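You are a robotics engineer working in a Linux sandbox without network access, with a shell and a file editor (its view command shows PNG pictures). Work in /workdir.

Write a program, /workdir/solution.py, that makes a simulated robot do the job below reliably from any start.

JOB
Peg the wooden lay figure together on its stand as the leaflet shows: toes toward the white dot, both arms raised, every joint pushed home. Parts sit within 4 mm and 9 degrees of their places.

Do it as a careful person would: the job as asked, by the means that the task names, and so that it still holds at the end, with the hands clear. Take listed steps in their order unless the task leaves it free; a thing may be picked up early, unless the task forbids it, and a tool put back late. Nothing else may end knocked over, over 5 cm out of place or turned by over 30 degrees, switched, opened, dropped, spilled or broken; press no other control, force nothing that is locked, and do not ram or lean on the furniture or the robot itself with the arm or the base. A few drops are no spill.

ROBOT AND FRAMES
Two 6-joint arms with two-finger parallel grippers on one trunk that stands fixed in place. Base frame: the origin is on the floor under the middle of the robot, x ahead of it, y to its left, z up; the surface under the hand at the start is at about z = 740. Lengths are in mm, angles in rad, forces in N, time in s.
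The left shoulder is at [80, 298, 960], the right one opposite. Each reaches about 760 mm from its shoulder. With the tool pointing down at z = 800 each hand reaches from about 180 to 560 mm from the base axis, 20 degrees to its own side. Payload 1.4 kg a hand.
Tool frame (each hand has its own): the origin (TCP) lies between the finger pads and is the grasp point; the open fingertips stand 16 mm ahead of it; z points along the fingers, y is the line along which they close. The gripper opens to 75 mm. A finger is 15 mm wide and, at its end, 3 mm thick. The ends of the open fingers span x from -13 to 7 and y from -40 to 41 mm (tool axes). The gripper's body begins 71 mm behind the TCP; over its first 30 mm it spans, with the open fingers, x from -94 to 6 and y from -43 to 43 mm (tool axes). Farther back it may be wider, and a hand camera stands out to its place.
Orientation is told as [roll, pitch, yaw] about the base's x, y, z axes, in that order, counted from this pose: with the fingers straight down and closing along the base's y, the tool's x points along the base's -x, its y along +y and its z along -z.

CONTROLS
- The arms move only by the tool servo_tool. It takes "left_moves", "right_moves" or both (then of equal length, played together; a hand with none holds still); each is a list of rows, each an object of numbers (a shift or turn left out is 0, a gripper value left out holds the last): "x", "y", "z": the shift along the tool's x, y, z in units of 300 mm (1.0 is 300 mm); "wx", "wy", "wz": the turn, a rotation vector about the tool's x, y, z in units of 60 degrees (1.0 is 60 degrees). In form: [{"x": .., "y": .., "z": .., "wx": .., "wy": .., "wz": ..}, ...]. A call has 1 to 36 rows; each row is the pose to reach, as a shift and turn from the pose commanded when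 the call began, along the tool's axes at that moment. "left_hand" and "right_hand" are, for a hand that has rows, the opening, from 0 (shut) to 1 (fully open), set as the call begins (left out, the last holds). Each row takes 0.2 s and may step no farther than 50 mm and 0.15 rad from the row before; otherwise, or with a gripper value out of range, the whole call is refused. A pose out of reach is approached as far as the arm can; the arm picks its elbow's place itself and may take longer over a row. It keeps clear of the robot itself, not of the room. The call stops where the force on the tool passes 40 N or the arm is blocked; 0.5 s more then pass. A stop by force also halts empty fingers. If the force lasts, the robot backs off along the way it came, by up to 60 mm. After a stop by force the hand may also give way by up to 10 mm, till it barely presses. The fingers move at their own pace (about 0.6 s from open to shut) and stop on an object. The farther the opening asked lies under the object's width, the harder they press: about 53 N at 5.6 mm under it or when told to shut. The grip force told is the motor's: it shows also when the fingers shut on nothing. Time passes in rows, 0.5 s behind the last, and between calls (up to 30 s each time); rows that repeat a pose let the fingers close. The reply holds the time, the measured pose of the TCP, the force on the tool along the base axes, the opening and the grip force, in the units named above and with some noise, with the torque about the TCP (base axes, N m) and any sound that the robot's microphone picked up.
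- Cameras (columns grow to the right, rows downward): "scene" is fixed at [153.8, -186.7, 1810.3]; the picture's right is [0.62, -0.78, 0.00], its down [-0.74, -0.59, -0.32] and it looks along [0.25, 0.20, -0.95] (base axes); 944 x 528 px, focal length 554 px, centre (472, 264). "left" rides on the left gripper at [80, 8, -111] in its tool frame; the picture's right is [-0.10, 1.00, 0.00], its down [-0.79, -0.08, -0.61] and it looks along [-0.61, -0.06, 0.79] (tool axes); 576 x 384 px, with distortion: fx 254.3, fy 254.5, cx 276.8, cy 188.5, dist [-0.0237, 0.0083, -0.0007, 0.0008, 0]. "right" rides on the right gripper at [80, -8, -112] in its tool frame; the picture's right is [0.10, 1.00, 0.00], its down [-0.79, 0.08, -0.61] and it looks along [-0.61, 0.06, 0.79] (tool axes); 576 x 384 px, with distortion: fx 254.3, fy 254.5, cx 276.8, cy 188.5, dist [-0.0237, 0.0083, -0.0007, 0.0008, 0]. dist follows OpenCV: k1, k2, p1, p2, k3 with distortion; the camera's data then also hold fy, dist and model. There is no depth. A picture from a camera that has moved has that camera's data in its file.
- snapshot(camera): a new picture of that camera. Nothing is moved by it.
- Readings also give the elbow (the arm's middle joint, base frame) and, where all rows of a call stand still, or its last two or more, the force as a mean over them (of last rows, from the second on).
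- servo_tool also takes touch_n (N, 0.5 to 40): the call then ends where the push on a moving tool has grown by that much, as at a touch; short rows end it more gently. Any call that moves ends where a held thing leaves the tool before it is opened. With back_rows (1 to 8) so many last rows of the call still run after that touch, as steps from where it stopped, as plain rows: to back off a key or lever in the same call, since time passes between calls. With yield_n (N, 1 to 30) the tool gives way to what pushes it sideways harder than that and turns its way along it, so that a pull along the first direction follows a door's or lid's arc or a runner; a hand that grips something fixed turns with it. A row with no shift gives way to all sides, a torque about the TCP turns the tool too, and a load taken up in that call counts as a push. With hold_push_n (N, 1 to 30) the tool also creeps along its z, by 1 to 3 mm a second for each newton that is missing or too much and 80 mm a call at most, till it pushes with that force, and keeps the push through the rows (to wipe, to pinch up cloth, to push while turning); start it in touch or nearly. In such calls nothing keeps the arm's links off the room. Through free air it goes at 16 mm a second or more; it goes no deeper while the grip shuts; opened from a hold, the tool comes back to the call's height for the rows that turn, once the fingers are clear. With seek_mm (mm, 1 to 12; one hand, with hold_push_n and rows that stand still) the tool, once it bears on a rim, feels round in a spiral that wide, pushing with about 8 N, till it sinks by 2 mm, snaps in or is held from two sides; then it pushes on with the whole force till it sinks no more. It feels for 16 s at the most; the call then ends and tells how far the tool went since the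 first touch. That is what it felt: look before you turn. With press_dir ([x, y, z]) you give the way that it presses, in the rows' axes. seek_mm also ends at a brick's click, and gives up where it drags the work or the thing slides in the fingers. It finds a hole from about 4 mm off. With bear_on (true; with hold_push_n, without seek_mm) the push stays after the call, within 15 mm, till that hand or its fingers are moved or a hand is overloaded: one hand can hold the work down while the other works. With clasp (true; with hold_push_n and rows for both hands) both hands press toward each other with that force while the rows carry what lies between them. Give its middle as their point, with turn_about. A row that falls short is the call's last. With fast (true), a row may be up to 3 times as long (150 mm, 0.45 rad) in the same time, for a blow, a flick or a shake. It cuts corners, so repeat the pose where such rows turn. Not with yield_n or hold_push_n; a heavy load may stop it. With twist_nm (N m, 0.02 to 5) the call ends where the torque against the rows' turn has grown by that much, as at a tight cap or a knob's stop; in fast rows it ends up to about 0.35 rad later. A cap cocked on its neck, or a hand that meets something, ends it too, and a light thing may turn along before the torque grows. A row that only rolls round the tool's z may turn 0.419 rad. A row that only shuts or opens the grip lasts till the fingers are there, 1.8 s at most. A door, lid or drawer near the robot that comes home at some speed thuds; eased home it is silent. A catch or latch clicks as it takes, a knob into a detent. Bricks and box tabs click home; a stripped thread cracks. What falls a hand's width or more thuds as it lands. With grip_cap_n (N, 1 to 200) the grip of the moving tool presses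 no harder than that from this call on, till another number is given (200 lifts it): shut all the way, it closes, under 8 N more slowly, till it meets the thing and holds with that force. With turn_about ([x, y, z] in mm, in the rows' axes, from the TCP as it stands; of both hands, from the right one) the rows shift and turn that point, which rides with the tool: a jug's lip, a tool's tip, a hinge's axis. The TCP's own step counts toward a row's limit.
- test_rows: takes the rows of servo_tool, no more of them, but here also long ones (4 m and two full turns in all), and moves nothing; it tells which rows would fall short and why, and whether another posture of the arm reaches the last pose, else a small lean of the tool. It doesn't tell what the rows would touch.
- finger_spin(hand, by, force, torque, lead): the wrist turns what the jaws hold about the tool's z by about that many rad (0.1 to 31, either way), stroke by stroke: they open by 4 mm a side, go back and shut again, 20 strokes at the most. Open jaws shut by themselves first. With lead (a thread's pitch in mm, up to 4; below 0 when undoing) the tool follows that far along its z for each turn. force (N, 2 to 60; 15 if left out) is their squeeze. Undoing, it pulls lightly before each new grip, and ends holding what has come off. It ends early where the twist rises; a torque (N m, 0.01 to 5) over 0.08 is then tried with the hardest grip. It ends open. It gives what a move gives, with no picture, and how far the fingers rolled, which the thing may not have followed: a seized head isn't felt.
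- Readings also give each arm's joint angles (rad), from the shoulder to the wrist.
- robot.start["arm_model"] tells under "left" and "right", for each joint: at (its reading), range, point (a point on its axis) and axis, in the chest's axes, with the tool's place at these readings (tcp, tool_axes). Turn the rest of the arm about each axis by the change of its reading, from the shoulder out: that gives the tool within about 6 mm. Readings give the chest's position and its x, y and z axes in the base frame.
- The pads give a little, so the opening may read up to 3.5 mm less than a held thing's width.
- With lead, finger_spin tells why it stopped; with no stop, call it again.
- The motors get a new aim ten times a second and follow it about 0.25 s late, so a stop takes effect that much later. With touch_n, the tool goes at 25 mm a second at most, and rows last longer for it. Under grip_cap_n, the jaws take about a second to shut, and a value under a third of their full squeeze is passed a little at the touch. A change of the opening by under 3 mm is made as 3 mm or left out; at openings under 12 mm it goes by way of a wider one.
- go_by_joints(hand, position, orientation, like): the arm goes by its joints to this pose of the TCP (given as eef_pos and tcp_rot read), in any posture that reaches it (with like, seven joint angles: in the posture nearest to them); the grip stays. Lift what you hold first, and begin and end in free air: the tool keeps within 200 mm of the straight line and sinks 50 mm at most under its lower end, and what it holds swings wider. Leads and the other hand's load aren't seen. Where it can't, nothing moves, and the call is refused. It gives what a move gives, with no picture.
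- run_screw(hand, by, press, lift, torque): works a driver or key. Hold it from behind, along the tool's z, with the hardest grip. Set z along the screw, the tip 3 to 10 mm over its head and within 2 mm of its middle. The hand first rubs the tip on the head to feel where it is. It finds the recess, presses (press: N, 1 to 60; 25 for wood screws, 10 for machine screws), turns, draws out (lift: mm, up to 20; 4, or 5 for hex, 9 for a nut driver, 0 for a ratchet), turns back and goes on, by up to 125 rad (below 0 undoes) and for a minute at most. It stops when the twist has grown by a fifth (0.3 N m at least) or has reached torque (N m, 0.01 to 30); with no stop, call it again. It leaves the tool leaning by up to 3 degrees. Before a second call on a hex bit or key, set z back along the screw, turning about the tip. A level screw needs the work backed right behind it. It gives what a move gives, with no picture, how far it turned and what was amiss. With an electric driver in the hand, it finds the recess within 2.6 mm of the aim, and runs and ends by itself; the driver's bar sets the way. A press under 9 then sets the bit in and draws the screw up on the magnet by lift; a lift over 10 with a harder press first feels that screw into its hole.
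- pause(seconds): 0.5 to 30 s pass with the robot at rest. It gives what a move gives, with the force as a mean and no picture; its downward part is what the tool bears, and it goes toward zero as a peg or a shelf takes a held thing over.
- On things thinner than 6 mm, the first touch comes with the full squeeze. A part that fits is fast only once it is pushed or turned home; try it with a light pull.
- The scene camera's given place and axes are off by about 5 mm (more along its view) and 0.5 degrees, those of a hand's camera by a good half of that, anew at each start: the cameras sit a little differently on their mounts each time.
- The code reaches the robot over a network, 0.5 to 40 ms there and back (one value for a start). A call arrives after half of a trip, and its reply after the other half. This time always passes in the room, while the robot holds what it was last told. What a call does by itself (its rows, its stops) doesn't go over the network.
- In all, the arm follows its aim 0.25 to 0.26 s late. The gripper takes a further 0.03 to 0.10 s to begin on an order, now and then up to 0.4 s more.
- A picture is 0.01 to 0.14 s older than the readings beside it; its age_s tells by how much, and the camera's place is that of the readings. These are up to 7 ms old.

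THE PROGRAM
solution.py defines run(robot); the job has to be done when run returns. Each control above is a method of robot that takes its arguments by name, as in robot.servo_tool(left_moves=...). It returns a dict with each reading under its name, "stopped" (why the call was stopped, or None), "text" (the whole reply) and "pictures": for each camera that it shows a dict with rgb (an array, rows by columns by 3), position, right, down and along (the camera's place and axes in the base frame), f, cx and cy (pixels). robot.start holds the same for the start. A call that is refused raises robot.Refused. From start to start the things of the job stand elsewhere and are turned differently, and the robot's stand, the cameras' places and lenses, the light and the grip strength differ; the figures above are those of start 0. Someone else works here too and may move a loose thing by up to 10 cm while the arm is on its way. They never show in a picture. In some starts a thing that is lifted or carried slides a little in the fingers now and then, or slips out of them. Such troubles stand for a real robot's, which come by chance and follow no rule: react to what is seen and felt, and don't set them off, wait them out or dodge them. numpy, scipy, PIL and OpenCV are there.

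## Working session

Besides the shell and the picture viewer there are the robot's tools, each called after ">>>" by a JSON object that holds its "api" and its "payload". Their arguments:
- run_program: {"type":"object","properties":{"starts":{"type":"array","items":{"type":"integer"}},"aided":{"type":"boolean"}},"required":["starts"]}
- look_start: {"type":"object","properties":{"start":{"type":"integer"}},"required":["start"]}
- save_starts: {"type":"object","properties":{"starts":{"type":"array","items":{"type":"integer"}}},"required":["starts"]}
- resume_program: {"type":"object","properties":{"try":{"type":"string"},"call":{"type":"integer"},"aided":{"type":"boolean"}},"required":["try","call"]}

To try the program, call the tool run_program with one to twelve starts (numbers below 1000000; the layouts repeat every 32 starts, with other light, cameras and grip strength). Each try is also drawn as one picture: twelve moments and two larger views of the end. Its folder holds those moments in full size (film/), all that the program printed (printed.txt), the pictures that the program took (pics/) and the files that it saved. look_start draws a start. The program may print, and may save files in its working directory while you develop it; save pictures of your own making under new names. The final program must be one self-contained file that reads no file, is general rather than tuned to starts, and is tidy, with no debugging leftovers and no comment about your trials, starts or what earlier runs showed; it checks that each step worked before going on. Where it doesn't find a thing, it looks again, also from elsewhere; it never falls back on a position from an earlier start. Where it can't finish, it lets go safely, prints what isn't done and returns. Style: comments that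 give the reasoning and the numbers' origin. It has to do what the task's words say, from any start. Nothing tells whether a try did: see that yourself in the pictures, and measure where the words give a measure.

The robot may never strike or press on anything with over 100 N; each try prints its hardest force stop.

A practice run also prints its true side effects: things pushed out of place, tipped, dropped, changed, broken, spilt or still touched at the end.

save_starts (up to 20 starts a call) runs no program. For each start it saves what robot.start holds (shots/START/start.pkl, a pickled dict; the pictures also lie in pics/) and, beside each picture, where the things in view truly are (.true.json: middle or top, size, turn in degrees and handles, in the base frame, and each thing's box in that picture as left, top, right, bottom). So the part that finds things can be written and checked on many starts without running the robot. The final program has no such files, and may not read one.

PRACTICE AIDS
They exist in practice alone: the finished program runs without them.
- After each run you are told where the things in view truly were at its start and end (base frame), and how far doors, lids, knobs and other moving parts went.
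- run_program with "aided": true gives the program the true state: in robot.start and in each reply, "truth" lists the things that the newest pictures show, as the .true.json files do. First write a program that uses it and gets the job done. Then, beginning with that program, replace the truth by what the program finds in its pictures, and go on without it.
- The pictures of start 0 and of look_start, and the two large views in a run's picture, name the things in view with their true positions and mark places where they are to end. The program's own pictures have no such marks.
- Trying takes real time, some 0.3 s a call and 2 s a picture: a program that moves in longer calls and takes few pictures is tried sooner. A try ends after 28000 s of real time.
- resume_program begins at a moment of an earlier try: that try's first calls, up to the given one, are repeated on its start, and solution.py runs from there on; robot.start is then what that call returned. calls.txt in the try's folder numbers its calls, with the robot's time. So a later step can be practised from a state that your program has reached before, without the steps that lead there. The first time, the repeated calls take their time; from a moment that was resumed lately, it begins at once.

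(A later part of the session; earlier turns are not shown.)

```bash
cd /workdir; cat src/s9_job.py; cat dev/mk.sh dev/sim.py dev/aid.py dev/rec.py dev/state.py dev/tiles.py dev/offline.py dev/t7.py dev/det.py dev/surv.py dev/lib.py
```

```text
# ---------------------------------------------------------------------------------------------
# The job
# ---------------------------------------------------------------------------------------------

# The pegs sit loosely, so a part on the figure may be found this far (mm, degrees) from its last place.
WOBBLE = np.array([.8, .8, .4, 1, 1, 1.5])


def entry(step):
    """How far above its seat a part meets the rod or its peg."""
    return {PELVIS: 18., FOOT: 10.}.get(STEPS[step][0], 12.)


class Job(Bench):
    def parent(self, step):
        return self.seated.get(STEPS[step][1], self.stand)

    def slot(self, step):
        return self.parent(step).pose @ shift(*STEPS[step][2]) @ turn(2, STEPS[step][3])

    def open_steps(self):
        """The steps that the leaflet asks for next: one, or two of a pair."""
        left = [step for step in range(len(STEPS)) if step not in self.seated]
        return [step for step in left if STEPS[step][0] is STEPS[left[0]][0]]

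    def plan(self, steps):
        """The part to take, the hand, its grasp, the grip's width and the stopover, if one is needed."""
        shape = STEPS[steps[0]][0]
        seats = [Body(shape, self.slot(step)) for step in steps]
        planners = [Planner([self.space(hand, [part], True) for hand in self.hands], part, seats)
                    for part in self.loose if part.shape is shape]
        options = []
        for planner, seat in itertools.product(planners, seats):
            # Of a pair, the other part should still get to the other seat.
            rest = [other.direct([s])[0] for other in planners for s in seats if other is not planner and s is not seat]
            cost, chain = planner.direct([seat])
            options.append((cost + 0.7 * min(rest + [12]), cost, chain, planner))
        _, cost, chain, planner = min(options, key=lambda option: option[0])
        if cost > 2 * Planner.STOPOVER:
            for other in planners:
                found = other.indirect((cost, chain))
                if found[0] < cost:
                    (cost, chain), planner = found, other
        if chain is None:
            raise Trouble(f'no grasp gets the {shape.name} to its place')
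        return (chain[0],) + planner.leg(chain[0], chain[1], True)[1:] + (chain[1],)

    def pick(self, part, hand, grasp, width):
        """Takes a part. It is looked at once more from close by, since it may have been moved."""
        tool = part.pose @ grasp
        self.make_room(hand, [tool, backed(tool, BACK), shift(z=LIFT) @ tool])
        self.travel(hand, hand.cal.solve(backed(tool, BACK)), min(width + TAKE_ROOM, 75))
        view, before = self.look(hand), part.pose
        part.spread = np.array([2, 2, 1, 2, 2, 4.])
        fit([part], [view], self.loose + self.figure, keep_views=True)
        if part.support < THERE:
            self.loose.remove(part)
            raise Trouble(f'the {part.shape.name} is no longer at {before[:3, 3].round()}')
        target = hand.pose @ hand.cal.mount @ inv(view.pose) @ part.pose
        hand.move(target @ grasp)
        hand.set_opening(0)
        # The pads give by up to 3.5 mm.
        if not max(width - 4.5, 2) < hand.width < width + 2:
            closed = hand.width
            self.let_go(hand, width + TAKE_ROOM)
            self.loose.remove(part)
            raise Trouble(f'the fingers closed to {closed} mm on the {part.shape.name}, not to {width}')
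        self.loose.remove(part)
        hand.held, hand.hold = part, inv(hand.pose) @ target
        hand.move(shift(z=LIFT) @ hand.pose)
        self.measure_hold(hand)

    def measure_hold(self, hand):
        """Finds the part in the fingers with the hand's own camera."""
        view, part = self.look(hand), hand.held
        tool, view.cov = view.pose @ inv(hand.cal.mount), np.eye(6) * 1e-6
        part.pose, part.spread = tool @ hand.hold, np.array([1.5, 1.5, 1.5, 3, 3, 4])
        fit([part], [view], self.figure)
        hand.hold = inv(tool) @ part.pose

    def let_go(self, hand, opening):
        hand.held = None
        hand.set_opening(min(opening, 75))
        hand.move(backed(hand.pose, BACK), 10)

    def reach(self, hand, body, on_figure):
        """The cost of bringing the held part to a pose, and the likeness of that pose that suits the arm."""
        cost, tool = Station(self.space(hand, alone=True), body, on_figure, present_grasp(hand)).best()
        return cost, tool @ hand.hold

    def put_down(self, hand, body):
        part = hand.held
        cost, pose = self.reach(hand, body, False)
        if cost == np.inf:
            return False
        tool = pose @ inv(hand.hold)
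        self.make_room(hand, [tool, backed(tool, BACK), shift(z=LIFT) @ tool])
        self.travel(hand, hand.cal.solve(shift(z=LIFT) @ tool))
        self.measure_hold(hand)
        hand.move(shift(z=6) @ pose @ inv(hand.hold))
        hand.slide(pose @ inv(hand.hold))
        self.let_go(hand, hand.width + TAKE_ROOM)
        part.pose, part.spread = pose, np.array([2, 2, 1, 2, 2, 4.])
        fit([part], [self.look(hand)], self.loose + self.figure)
        if part.support < THERE:
            raise Trouble(f'the {part.shape.name} is not where it was put down')
        self.loose.append(part)
        return True

    def post(self, hand, tools, joint):
        """A posture from which the other hand's camera sees a joint across this hand's line of sight."""
        watcher, part = self.other(hand), Body(hand.held.shape, tools[0] @ hand.hold)
        space = self.space(watcher, alone=True)
        space.balls = np.concatenate([space.balls, part.balls] + [hand.bulk(q) + [0, 0, 0, 5] for q in hand.cal.solve(tools)])
        out = joint - watcher.cal.root[:3, 3]
        swing, dip, distance = grid(np.arange(-70, 71, 10), (-10, 0, 10, 20, 30, 42), (190, 225, 265, 310)).T
        heading = np.arctan2(out[1], out[0]) + swing * DEG
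        poses = sight(watcher, joint, distance, heading, dip * DEG, 15 * DEG)
        joints = watcher.cal.solve(poses)
        own = unit((joint - (tools[0] @ hand.cal.mount)[:3, 3])[:2])
        across = abs(np.cos(heading) * own[1] - np.sin(heading) * own[0])
        merit = (across + .1) * np.cos(dip * DEG) / distance / (1 + 0.1 * norm(joints - watcher.joints))
        order = np.argsort(-merit)
        order = order[slack(joints[order]) > 0.08][:200]
        order = order[space.clearance(joints[order], 75) > 16][:30]
        if not len(order):
            raise Trouble(f'the {watcher.name} camera finds no place to watch from')
        view = copy.copy(watcher.lens)
        view.own_jaws = [Body(jaw_shape(75, False), inv(watcher.cal.mount))]
        view.other_jaws = [Body(jaw_shape(round(hand.width), True), tools[0])]
        near = [body for body in self.figure if norm(body.centre - joint) < body.shape.radius + 30]

        def worth(k):
            view.pose = poses[k] @ watcher.cal.mount
            seen = [carry(body.pose, visible_outline(view, body, [part] + self.figure + self.loose)[0])
                    for body in [part] + near]
            above, *below = [(norm(points - joint) < 45).sum() for points in seen]
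            return merit[k] / np.sqrt(1 / (above + .1) + 1 / (sum(below) + .1))

        return joints[max(order, key=worth)]

    def observe(self, part, spread, learn=False):
        """Fits a part and the figure near it to a picture from each hand."""
        views = [self.look(hand, learn=learn) for hand in self.hands]
        for view in views:
            view.cov = view.cov + np.diag([.5, .5, .5, .1, .1, .1]) ** 2
        holder = [hand for hand in self.hands if hand.held is part]
        if holder:
            part.pose = holder[0].pose @ holder[0].hold
        part.spread = np.array(spread, float)
        near = [body for body in self.figure if norm(body.centre - part.centre) < body.shape.radius + 130]
        fit([part] + near, views, self.loose + [body for body in self.figure if body not in near],
            (8, 5, 3.5, 2.5, 1.5, 1.5) if learn else (5, 3, 1.5, 1.5), keep_views=True)
        if holder:
            holder[0].hold = inv(holder[0].pose) @ part.pose
        return views

    def seat(self, hand, step, pose):
        """Lowers the held part onto its peg. Both cameras guide it, since the socket only catches
        the peg within about 1.5 mm and the loose figure gives way to a part that has missed."""
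        part, top = hand.held, entry(step)
        twist = turn(2, gap(self.slot(step), pose)[5] * DEG)

        def tool(z, slot=None):
            return (self.slot(step) if slot is None else slot) @ shift(z=z) @ twist @ inv(hand.hold)

        def error():
            return gap(self.slot(step), part.pose @ inv(twist))

        # Legs and arms come in from the outside, away from the rod and the head.
        out = self.slot(step)[:3, 3] * [1, 1, 0]
        aside = shift(*10 * unit(out) * (10 < norm(out) < 50))
        tools = np.array([tool(top + 4), tool(0), aside @ tool(top + 14), backed(tool(0), BACK)])
        post = self.post(hand, tools, self.slot(step)[:3, 3] + top * UP)
        self.make_room(hand, tools)
        self.travel(hand, hand.cal.solve(tools[2]))
        self.travel(self.other(hand), post, 75)
        self.observe(part, (2, 2, 2, 2.5, 2.5, 3), learn=True)
        way = np.where(SIDEWAYS, np.where(hand.reading[6:] < 0, -1, 1), np.sign(np.subtract(*hand.cal.solve(tools[1::-1]))))
        for attempt in range(4):
            for _ in range(5):
                hand.creep(tool(top + 4), way)
                self.observe(part, (1.5, 1.5, 1.5, 1, 1, 2))
                miss = error()
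                if norm(miss[:2]) < 1 and norm(miss[3:5]) < 1.5 and abs(miss[5]) < 2.5:
                    break
            slot, resting = self.slot(step), [body.pose for body in self.figure]
            hand.slide(tool(top - 5))
            self.observe(part, (1.5, 1.5, 1.5, 1, 1, 2))
            miss = error()
            for body, pose in zip(self.figure, resting):
                body.pose = pose
            if miss[2] < top - 2.7:
                break
            hand.slide(tool(top + 7), 4)
        else:
            raise Trouble(f'the {part.shape.name} does not find its peg')
        hand.slide(tool(0, slot))
        self.let_go(hand, hand.width + 1.5 + LEAVE_ROOM)
        part.pose = slot @ twist
        self.observe(part, (1, 1, 2, 1.5, 1.5, 3))
        miss = error()
        if part.support < THERE or norm(miss[:3]) > 2.5 or norm(miss[3:]) > 7:
            raise Trouble(f'the {part.shape.name} is not home: off by {miss.round(1)}')
        part.pose, part.spread = part.pose @ inv(twist), WOBBLE
        if part.shape.period < 3:
            # Its own turn tells nothing, or too little; what goes on top follows the figure's.
            part.pose, part.spread = part.pose @ turn(2, -miss[5] * DEG), WOBBLE * [1, 1, 1, 1, 1, .01]
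        self.seated[step] = part

    def advance(self):
        """Takes one part, to its seat or to a stopover."""
        steps = self.open_steps()
        part, hand, grasp, width, goal = self.plan(steps)
        self.pick(part, hand, grasp, width)
        options = [self.reach(hand, Body(part.shape, self.slot(step)), True) + (step,) for step in steps]
        cost, pose, step = min(options, key=lambda o: o[0] + 5 * (norm(self.slot(o[2])[:3, 3] - goal.pose[:3, 3]) > 1))
        if cost < 3 * Planner.STOPOVER and (goal.pose[2, 3] > 19 or cost < Planner.STOPOVER):
            self.seat(hand, step, pose)
        elif goal.pose[2, 3] > 19 or not self.put_down(hand, goal):
            raise Trouble(f'the {part.shape.name} cannot be brought on as it is held')


#!/bin/bash
cd /workdir; (echo "import os;os.environ['OMP_NUM_THREADS']='1';os.environ['OPENBLAS_NUM_THREADS']='1'"; cat src/s*.py; for f in "$@"; do cat dev/$f.py; echo; done) > solution.py
mkdir -p /tmp/imp; cd /tmp/imp; python3 -c "exec(compile(open('/workdir/solution.py').read(),'solution.py','exec')); print('import ok')"
"""kinematic dry run of the planning with perfect sight"""
exec(open('/workdir/dev/offline.py').read())
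CEN={'foot':(0,-14,16.5),'arm':(26.2,0,14.5)};BYNAME={s.name:s for s in SHAPES}
STANDS={0:(508,80),1:(610,80),2:(560,80),3:(560,80),8:(560,80),4:(460,80),5:(410,-80),6:(410,80),7:(500,-20),9:(460,20),10:(560,-110),11:(560,-20),14:(560,-20),12:(510,80),15:(510,80),13:(510,20)}
class R:
    start=FakeRobot.start
class DHand(Hand):
    rows=0
    def follow(s,rows,opening=None,learn=True):
        DHand.rows+=len(rows)+3.5;s.reading=s.plan_motors(np.array(rows))[1]
        if opening is not None: s.width=opening
    def set_opening(s,o): DHand.rows+=5;s.width=o or s.want-1.5
class Dry(Job):
    def look(s,h,picture=None,learn=True):
        v=copy.copy(h.lens);v.pose=h.pose@h.cal.mount;return v
    def pick(s,part,hand,grasp,width):
        hand.want=width;T=part.pose@grasp;s.log.append('%s%s p%.0f'%(part.shape.name[:5],hand.name[0].upper(),np.degrees(np.arccos(-grasp[2,2]))));Job.pick(s,part,hand,grasp,width)
    def put_down(s,h,b): s.log[-1]+='(down)';return Job.put_down(s,h,b)
def fit(bodies,*a,**k):
    for b in bodies: b.support=1
def scene(n,rng=None):
    T=things(n);o=np.array([*STANDS[n],751.])
    s=Dry(R);s.log=[];s.unknown=np.zeros((0,4));s.hands=[DHand(R,x) for x in SIDE]
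    for h in s.hands: h.cal.first_root=shift(60-o[0],300*h.side-o[1],209);h.reading=h.plan_motors(s.parking(h)[None])[1]
    for t in T:
        if t['name'][7:] in BYNAME:
            sh=BYNAME[t['name'][7:]];c=np.array(t['centre'])-o
            s.loose.append(Body(sh,shift(c[0],c[1],ground(c))@turn(2,t['yaw']*DEG)@sh.rests[t['tilt']>60]))
    for sh in SHAPES:
        while sum(p.shape is sh for p in s.loose)<sum(x[0] is sh for x in STEPS):
            c=np.random.default_rng(len(s.loose)+int(time.time()*1e3)%9999).uniform([-200,-350],[80,350])
            if min(norm(p.centre[:2]-c) for p in s.loose)>60 and norm(c)>120: s.loose.append(Body(sh,shift(*c)@turn(2,c[0])@sh.rests[0]))
    return s,o
if __name__=='__main__':
  for n in map(int,sys.argv[1:]):
    s,o=scene(n);t=time.time();DHand.rows=0
    for k in range(40):
        if len(s.seated)==17: break
        try: s.advance()
        except Trouble as e:
            st=s.open_steps()[0];s.log.append('\n   !!%s\n'%e);sh=STEPS[st][0]
            if not any(h.held for h in s.hands): s.loose.remove([p for p in s.loose if p.shape is sh][0])
            for h in s.hands: h.held=None;h.width=75;h.reading=h.plan_motors(s.parking(h)[None])[1]
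            s.seated[st]=Body(sh,s.slot(st))
    print(n,o[:2],'cpu %.0f robot %.0f'%(time.time()-t,DHand.rows*.2),' '.join(s.log),flush=True)
import traceback
class Aid(Job):
    def seen(s,since=0):
        return list({(t['name'],tuple(t['centre'])):t for e in LOG[since:] for t in e['r'].get('truth',[]) if e['kind']!='start'}.values())
    def body(s,t):
        n=t['name'][7:];R=turn(2,t['yaw']*DEG);M=placed(R,np.array(t['centre'])-s.origin-R[:3,:3]@np.array(CEN.get(n,(0,0,0))));M[2,3]=t['foot_top_z'][0]-751
        return Body(BYNAME[n],M,(1.5,1.5,.2,.2,.2,2))
    def show(s):
        say('   truth',[(t['name'][7:],*np.round(np.array(t['centre'])-s.origin).astype(int).tolist(),round(t['yaw']),t['tilt']) for t in s.seen(-2) if t['name'][7:] in BYNAME and norm((np.array(t['centre'])-s.origin)[:2])<100])
    def start(s):
        views=[v for h in s.hands for v in s.find_board(h)]
        for h in s.hands: views+=s.survey(h)
        for v in views:
            v.hand.cal.place(v)
            if v.evidence: apply_evidence(v,v.evidence)
        T=s.seen();b=[t for t in T if t['name']=='figure board'][0]['centre'];s.origin=np.array([b[0]+60,b[1],751.])
        s.loose=[s.body(t) for t in T if t['name'][7:] in BYNAME and t['name'][7:]!='stand'];say('origin',s.origin,len(s.loose))
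        s.unknown=np.zeros((0,4));fit([s.stand],views,s.loose);say('stand',gap(turn(2,-np.pi/2),s.stand.pose),s.stand.support);s.stand.spread=np.array([.5,.5,.2,.2,.2,1])
        dump((s,views,T),'survey.pkl')
    def refind(s,shape):
        for h in s.hands: s.park(h)
        k=len(LOG)
        for c in ('scene','left','right'): s.robot.snapshot(camera=c)
        for t in s.seen(k):
            if t['name'][7:]==shape.name and t['tilt']<5:
                b=s.body(t)
                if all(norm(b.centre-o.centre)>10 for o in s.loose+s.figure): s.loose.append(b);say('refound',b.centre)
    def pick(s,part,hand,grasp,width):
        say('PICK',part.shape.name,hand.name,part.centre,'pitch %.0f'%(np.arccos(-grasp[2,2])/DEG),'grip z %.0f'%grasp[2,3],'call',s.robot.n,'t',s.robot.last.get('clock'));Job.pick(s,part,hand,grasp,width)
        say('   width',hand.width,width,'hold',gap(inv(grasp),hand.hold),'%.2f'%part.support)
    def put_down(s,h,b): say('   put down at',b.centre);return Job.put_down(s,h,b)
    def seat(s,h,step,pose):
        s.step=step;s.twist=turn(2,gap(s.slot(step),pose)[5]*DEG);say('   seat',step,'call',s.robot.n)
        try: Job.seat(s,h,step,pose)
        finally: s.show();flush('%02d_%d'%(step,s.robot.n))
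    def observe(s,part,spread,learn=False):
        par=s.parent(s.step);p0=par.pose;views=Job.observe(s,part,spread,learn);h=[x for x in s.hands if x.held is part]
        say('     e',gap(s.slot(s.step),part.pose@inv(s.twist)),'%.2f'%part.support,'parent',gap(p0,par.pose),'%.2f'%par.support,h[0].force if h else '')
        for v in views: tile(v,s.slot(s.step)[:3,3]+[0,0,10],[part]+s.figure,'%d'%s.robot.n)
        return views
RESUME=None;LAST=17
def run(robot):
    robot=Rec(robot)
    if RESUME: s=undump(RESUME,robot);robot.n=s.n;robot.last=robot.start
    else: s=Aid(robot);s.start()
    for k in range(40):
        if len(s.seated)>=LAST: break
        s.n=robot.n;dump(s,'call%04d.pkl'%s.n);shape=STEPS[s.open_steps()[0]][0]
        try: s.advance()
        except Trouble as e:
            say('TROUBLE',e)
            if 'no longer' in str(e): s.refind(shape)
            else: print(e,len(s.seated));break
    else: print('out of rounds')
    save()
import pickle,time
LOG=[]
class Rec:
    """records every call"""
    def __init__(s,robot):
        s._r=robot;s.start=robot.start;s.Refused=robot.Refused;s.n=0;s.tag='';LOG.append(dict(kind='start',r=robot.start))
    def __getattr__(s,name):
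        def call(**kw):
            t=time.time();r=getattr(s._r,name)(**kw);s.n+=1;s.last=r
            LOG.append(dict(kind=name,kw=kw,r={k:v for k,v in r.items() if k!="pictures"},n=s.n,real=time.time()-t,tag=s.tag));return r
        return call
def save(): pickle.dump(LOG,open('log.pkl','wb'))
OUT=open('out.txt','w')
def say(*a): print(*a,file=OUT,flush=True)
np.set_printoptions(precision=2,suppress=True,linewidth=170)
def extra(r): return [l for l in r['text'].split('\n') if not l.startswith(('clock','left_','right_','chest','stops so','left joints','right joints'))]
import io
class _P(pickle.Pickler):
    def persistent_id(s,o):
        if isinstance(o,Rec): return ('robot',)
        if isinstance(o,Shape): return ('jaws',)+o.key if o.name=='gripper' else ('shape',o.name)
        if isinstance(o,type) and o.__name__ in globals() and globals()[o.__name__] is o and o.__module__ not in('numpy','builtins') and not o.__module__.startswith('scipy'): return ('class',o.__name__)
    def reducer_override(s,o):
        if isinstance(o,(Bench,Hand,Calibration,Body,View)):
            d=dict(o.__dict__)
            if isinstance(o,View): d['cache']={}
            return (copyreg._reconstructor,(type(o),object,None),d)
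        return NotImplemented
import copyreg
def dump(obj,name):
    with open(name,'wb') as f: _P(f).dump(obj)
def undump(name,robot):
    class U(pickle.Unpickler):
        def persistent_load(s,p):
            if p[0]=='robot': return robot
            if p[0]=='jaws': return jaw_shape(*p[1:])
            if p[0]=='shape': return {x.name:x for x in SHAPES+[STAND]}[p[1]]
            return globals()[p[1]]
    return U(open(name,'rb')).load()

_js=jaw_shape
def jaw_shape(*k):
    x=_js(*k);x.key=k;return x
CEN={'foot':(0,-14,16.5),'arm':(26.2,0,14.5)}
BYNAME={s.name:s for s in SHAPES+[STAND]}
def crop(v,c,r,n=300):
    eye=v.pose[:3,3];d=c-eye;L=norm(d);d=d/L;right=unit(np.cross(d,UP));down=np.cross(d,right)
    g=(np.arange(n)-(n-1)/2)/(n/2)*r;P=c+g[None,:,None]*right+g[:,None,None]*down
    uv=v.project(P).astype(np.float32)
    return cv2.remap(v.rgb,uv[...,0],uv[...,1],cv2.INTER_CUBIC),(lambda Q:(lambda q:np.stack([q@right,q@down],-1)/(q@d)[...,None]*L/r*(n/2)+(n-1)/2)(Q-eye))
STRIP=[]
def tile(v,c,bodies,text,r=50,n=220):
    im,pr=crop(v,c,r,n)
    for b in bodies:
        if not v.shows(b.centre,b.shape.radius): continue
        for q in pr(carry(b.pose,visible_outline(v,b,bodies,5)[0])): cv2.circle(im,tuple(np.round(q*16).astype(int).tolist()),9,(0,255,0),-1,cv2.LINE_AA,4)
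    cv2.putText(im,text,(3,14),0,.45,(255,255,0),1);STRIP.append(im)
def flush(name,n=6):
    if not STRIP: return
    while len(STRIP)%n: STRIP.append(STRIP[0]*0)
    cv2.imwrite(name+'.jpg',np.vstack([np.hstack(STRIP[i:i+n]) for i in range(0,len(STRIP),n)])[...,::-1]);STRIP.clear()
exec(open('/workdir/dev/lib.py').read())
import json
def things(s):
    seen={}
    for c in ['scene','left','right']:
        for t in json.load(open('/workdir/shots/%d/pics/000_%s.true.json'%(s,c)))['things']: seen[(t['name'],tuple(t['centre']))]=t
    return list(seen.values())
class FakeRobot:
    start=pickle.load(open('/workdir/shots/0/start.pkl','rb'))
def fake_hands(sx,sy):
    H=[Hand(FakeRobot,n) for n in SIDE]
    for h in H: h.cal.first_root=shift(60-sx,300*h.side-sy,960-751)
    return H
def slot_poses():
    F=turn(2,-np.pi/2);P=[]
    for sh,par,off,yaw in STEPS: P.append((F if par is None else P[par])@shift(*off)@turn(2,yaw))
    return F,P
exec(open('/workdir/dev/det.py').read())
for n in map(int,sys.argv[1:]):
    s,V,T=survey(n);t=time.time();L=find_leaflet(V);S=likely_spots(V);M,lo,hi=leaflet_box(L)
    S=S[(norm(S[:,:2])>86)&(box_distance(carry(M,S+[0,0,15]),lo,hi)>4)];t1=time.time()-t
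    W=[x[0] for x in STEPS];F,D=find_parts(W,V,[s.stand],S,False,.72)
    for b in F: W.remove(b.shape)
    if W:
        G,D=find_parts(W,V,[s.stand]+F,S,True,.99);print('   second',[w.name for w in W],[(b.shape.name,b.centre.round().tolist(),round(b.tilt/DEG),round(float(b.support),2),b.points) for b in D[:4]])
        for b in D:
            if b.shape in W and not any(overlap(b,o) for o in F): F.append(b);W.remove(b.shape)
    pickle.dump(([(b.shape.name,b.pose,b.spread) for b in F],L),open('/workdir/dev/found%d.pkl'%n,'wb'))
    print(n,len(S),'%.1f %.1fs'%(t1,time.time()-t),L[:2,3],'yaw %.1f'%(np.arctan2(-L[0,1],L[1,1])/DEG),'found',len(F))
    off=np.median([min((x[1]-b.centre for x in T),key=norm) for b in F],0);out=[]
    for b in F:
        x=min(T,key=lambda x:norm(x[1]-off-b.centre));e=x[1]-off-b.centre;ya=np.arctan2(b.pose[1,0],b.pose[0,0])/DEG
        ey=wrap(ya-x[2],b.shape.period/DEG) if b.shape.period and x[3]<30 else 0
        if x[0]!=b.shape.name and b.shape is HAND and b.support>.85: continue
        if x[0]!=b.shape.name or norm(e)>2 or abs(ey)>3 or abs(b.tilt/DEG-x[3])>3 or b.support<.7: out.append('%s%s s%.2f e%.1f y%.0f t%.0f/%d'%(b.shape.name[:5],'' if x[0]==b.shape.name else '(%s)'%x[0],b.support,norm(e),ey,b.tilt/DEG,x[3]))
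    print('    ',off,'; '.join(out));print('     missed',[(x[0],x[1].tolist(),x[3]) for x in T if min(norm(x[1]-off-b.centre) for b in F)>6],flush=True)
exec(open('/workdir/dev/lib.py').read())
exec(open('/workdir/dev/tiles.py').read())
STANDS={0:(508,80),1:(610,80),2:(560,80),4:(460,80),5:(410,-70),6:(410,80),9:(460,30),10:(560,-120),14:(560,-20)}
def survey(n):
    s,V,T=undump('016_start%d/survey.pkl'%n)
    for v in V:
        v.hand.cal.place(v)
        if v.evidence: apply_evidence(v,v.evidence)
        cover(v,[])
    o=np.array([*STANDS[n],751.])
    o[0]-=2;b=[t for t in T if t['name']=='figure board']
    if b: o[:2]=b[0]['centre'][0]+60,b[0]['centre'][1]
    T=[(t['name'][7:],np.array(t['centre'])-o,t['yaw'],t['tilt']) for t in T if t['name'][7:] in BYNAME and t['name'][7:]!='stand']
    return s,V,T
def run(robot):
    robot=Rec(robot);s=Job(robot)
    views=[v for h in s.hands for v in s.find_board(h)]
    for h in s.hands: views+=s.survey(h)
    T=list({(t['name'],tuple(t['centre'])):t for e in LOG for t in e['r'].get('truth',[])}.values())
    dump((s,views,T),'survey.pkl');say(len(views),len(T),[bool(v.evidence) for v in views])
import os,sys,glob,pickle,time
os.environ['OMP_NUM_THREADS']='1';os.environ['OPENBLAS_NUM_THREADS']='1'
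for f in sorted(glob.glob('/workdir/src/s*.py')): exec(compile(open(f).read(),f,'exec'))
np.set_printoptions(precision=2,suppress=True,linewidth=170)
def load(run): return pickle.load(open('/workdir/runs/%s/log.pkl'%run,'rb'))
def sheet(ims,n,name='a',f=1):
    ims=[cv2.resize(i,None,fx=f,fy=f,interpolation=cv2.INTER_CUBIC if f>1 else cv2.INTER_AREA) if f!=1 else i for i in ims]
    H=max(i.shape[0] for i in ims);W=max(i.shape[1] for i in ims)
    ims=[cv2.copyMakeBorder(i if i.ndim==3 else np.dstack([i]*3),0,H-i.shape[0],0,W-i.shape[1],0) for i in ims]
    while len(ims)%n: ims.append(ims[0]*0)
    cv2.imwrite('/workdir/v/%s.png'%name,np.vstack([np.hstack(ims[i:i+n]) for i in range(0,len(ims),n)])[...,::-1])
def views(run):
    D=pickle.load(open('/workdir/runs/%s/views.pkl'%run,'rb'));out=[]
    for d in D['views']:
        v=View.__new__(View);v.__dict__.update(d);v.cache={};out.append(v)
    D['views']=out;return D
def tpose(D,t):
    st=[u for u in D['truth'] if u['name']=='figure board'][0]
    return np.array(t['centre'])-[st['centre'][0]+60,st['centre'][1],751]
def crop(v,c,r,n=300):
    """upright virtual pinhole view toward c, half width r mm"""
    eye=v.pose[:3,3];d=c-eye;L=norm(d);d=d/L;right=unit(np.cross(d,UP));down=np.cross(d,right)
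    g=(np.arange(n)-(n-1)/2)/(n/2)*r;P=c+g[None,:,None]*right+g[:,None,None]*down
    uv=v.project(P).astype(np.float32)
    return cv2.remap(v.rgb,uv[...,0],uv[...,1],cv2.INTER_CUBIC),(lambda Q:(lambda q:np.stack([q@right,q@down],-1)/(q@d)[...,None]*L/r*(n/2)+(n-1)/2)(Q-eye))

def recal(run):
    D=views(run)
    for n in SIDE:
        c=Calibration(SIDE[n]);c.mount=D['cal'][n]['mount'];vs=[v for v in D['views'] if v.name==n]
        for v in vs:
            c.place(v);v.ev=match_pins(v,6 if len(c.evidence)<2 else 4)
            if v.ev: c.learn(v.reading,v.ev)
        for v in vs:
            c.place(v)
            if v.ev: apply_evidence(v,v.ev)
        print(n,len(c.evidence),len(vs),c.x);D['cal'][n]=c.__dict__
    for v in D['views']: v.cache={}
    D['views']=[v.__dict__ for v in D['views']];pickle.dump(D,open('/workdir/runs/%s/views.pkl'%run,'wb'))

class _U(pickle.Unpickler):
    def persistent_load(s,p):
        if p[0]=='robot': return None
        if p[0]=='jaws': return jaw_shape(*p[1:])
        if p[0]=='shape': return {x.name:x for x in SHAPES+[STAND]}[p[1]]
        return globals().get(p[1],Bench)
def undump(f): return _U(open('/workdir/runs/'+f,'rb')).load()
```

```bash
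cd /workdir; ls v | head -80; ls runs; ls runs/015_start0 | head -40; cat runs/015_start0/out.txt
```

```text
a.jpg
a.png
leaf0.png
s0.png
s1.png
s2.png
s3.png
002_start0
003_start0
003_start32
003_start64
004_start0
004_start64
005_start0
005_start3
006_start0
006_start3
007_start0
007_start3
008_start0
009_start0
010_start0
011_start0
012_start0
013_start0
014_start1
014_start13
015_start0
015_start12
016_start1
016_start10
016_start14
016_start2
016_start4
016_start5
016_start6
016_start9
01_76.jpg
call0044.pkl
call0076.pkl
calls.txt
film
film.png
log.pkl
out.txt
pics
printed.txt
solution.py
survey.pkl
origin [508.  80. 751.] 17
stand [-0.29  0.16  0.14  0.04  0.05  0.04] 0.8176404912541868
PICK foot left [-98.  -79.   16.5] pitch 52 grip z 27 call 44 t 52.5
   width 15.8 18.0 hold [-4.41  0.62 -2.09  1.23  4.57  2.16] 0.83
   seat 1 call 50
     e [-8.21  1.82 23.74 -0.61  0.48 -0.32] 0.83 parent [ 0.18 -0.16  0.06  0.   -0.11 -0.07] 0.77 [-3.8  0.1  1.1]
     e [ 0.51  1.08 13.77  0.15  0.69  0.65] 0.88 parent [-0.08 -0.24 -0.01  0.03 -0.04 -0.06] 0.70 [1.  0.2 0.6]
     e [-0.21  0.68 13.68  0.53  0.08 -0.29] 0.88 parent [ 0.04 -0.04 -0.03  0.02  0.01 -0.15] 0.71 [-0.8 -0.2  0.7]
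     e [ 0.55  0.24  8.36 -0.74  0.42 -0.58] 0.91 parent [ 0.25 -0.08 -0.05 -0.03  0.03 -0.05] 0.73 [-3.9  2.1  4.3]
     e [ 0.62 -0.12 12.14  0.14  0.76 -0.6 ] 0.92 parent [ 0.03  0.12 -0.01  0.01  0.   -0.02] 0.72 [-4.1 -1.2  0.3]
     e [ 0.23 -0.17  3.83 -0.12  0.93 -0.28] 0.92 parent [-0.05 -0.    0.03 -0.05  0.11  0.04] 0.68 [-0.2  0.5  0.7]
     e [-0.03 -0.2  -1.24 -0.45  0.33  0.55] 0.89 parent [-0.07  0.15  0.05 -0.   -0.02  0.05] 0.80 
   truth [('foot', -14, 19, 36, -91, 0)]
PICK foot left [-38.  325.   16.5] pitch 8 grip z 27 call 76 t None
   width 17.6 18.0 hold [ 0.58  1.52  0.92  1.37 -0.71  0.22] 0.19
   put down at [-120.    90.    16.5]
TROUBLE the foot is not where it was put down
```

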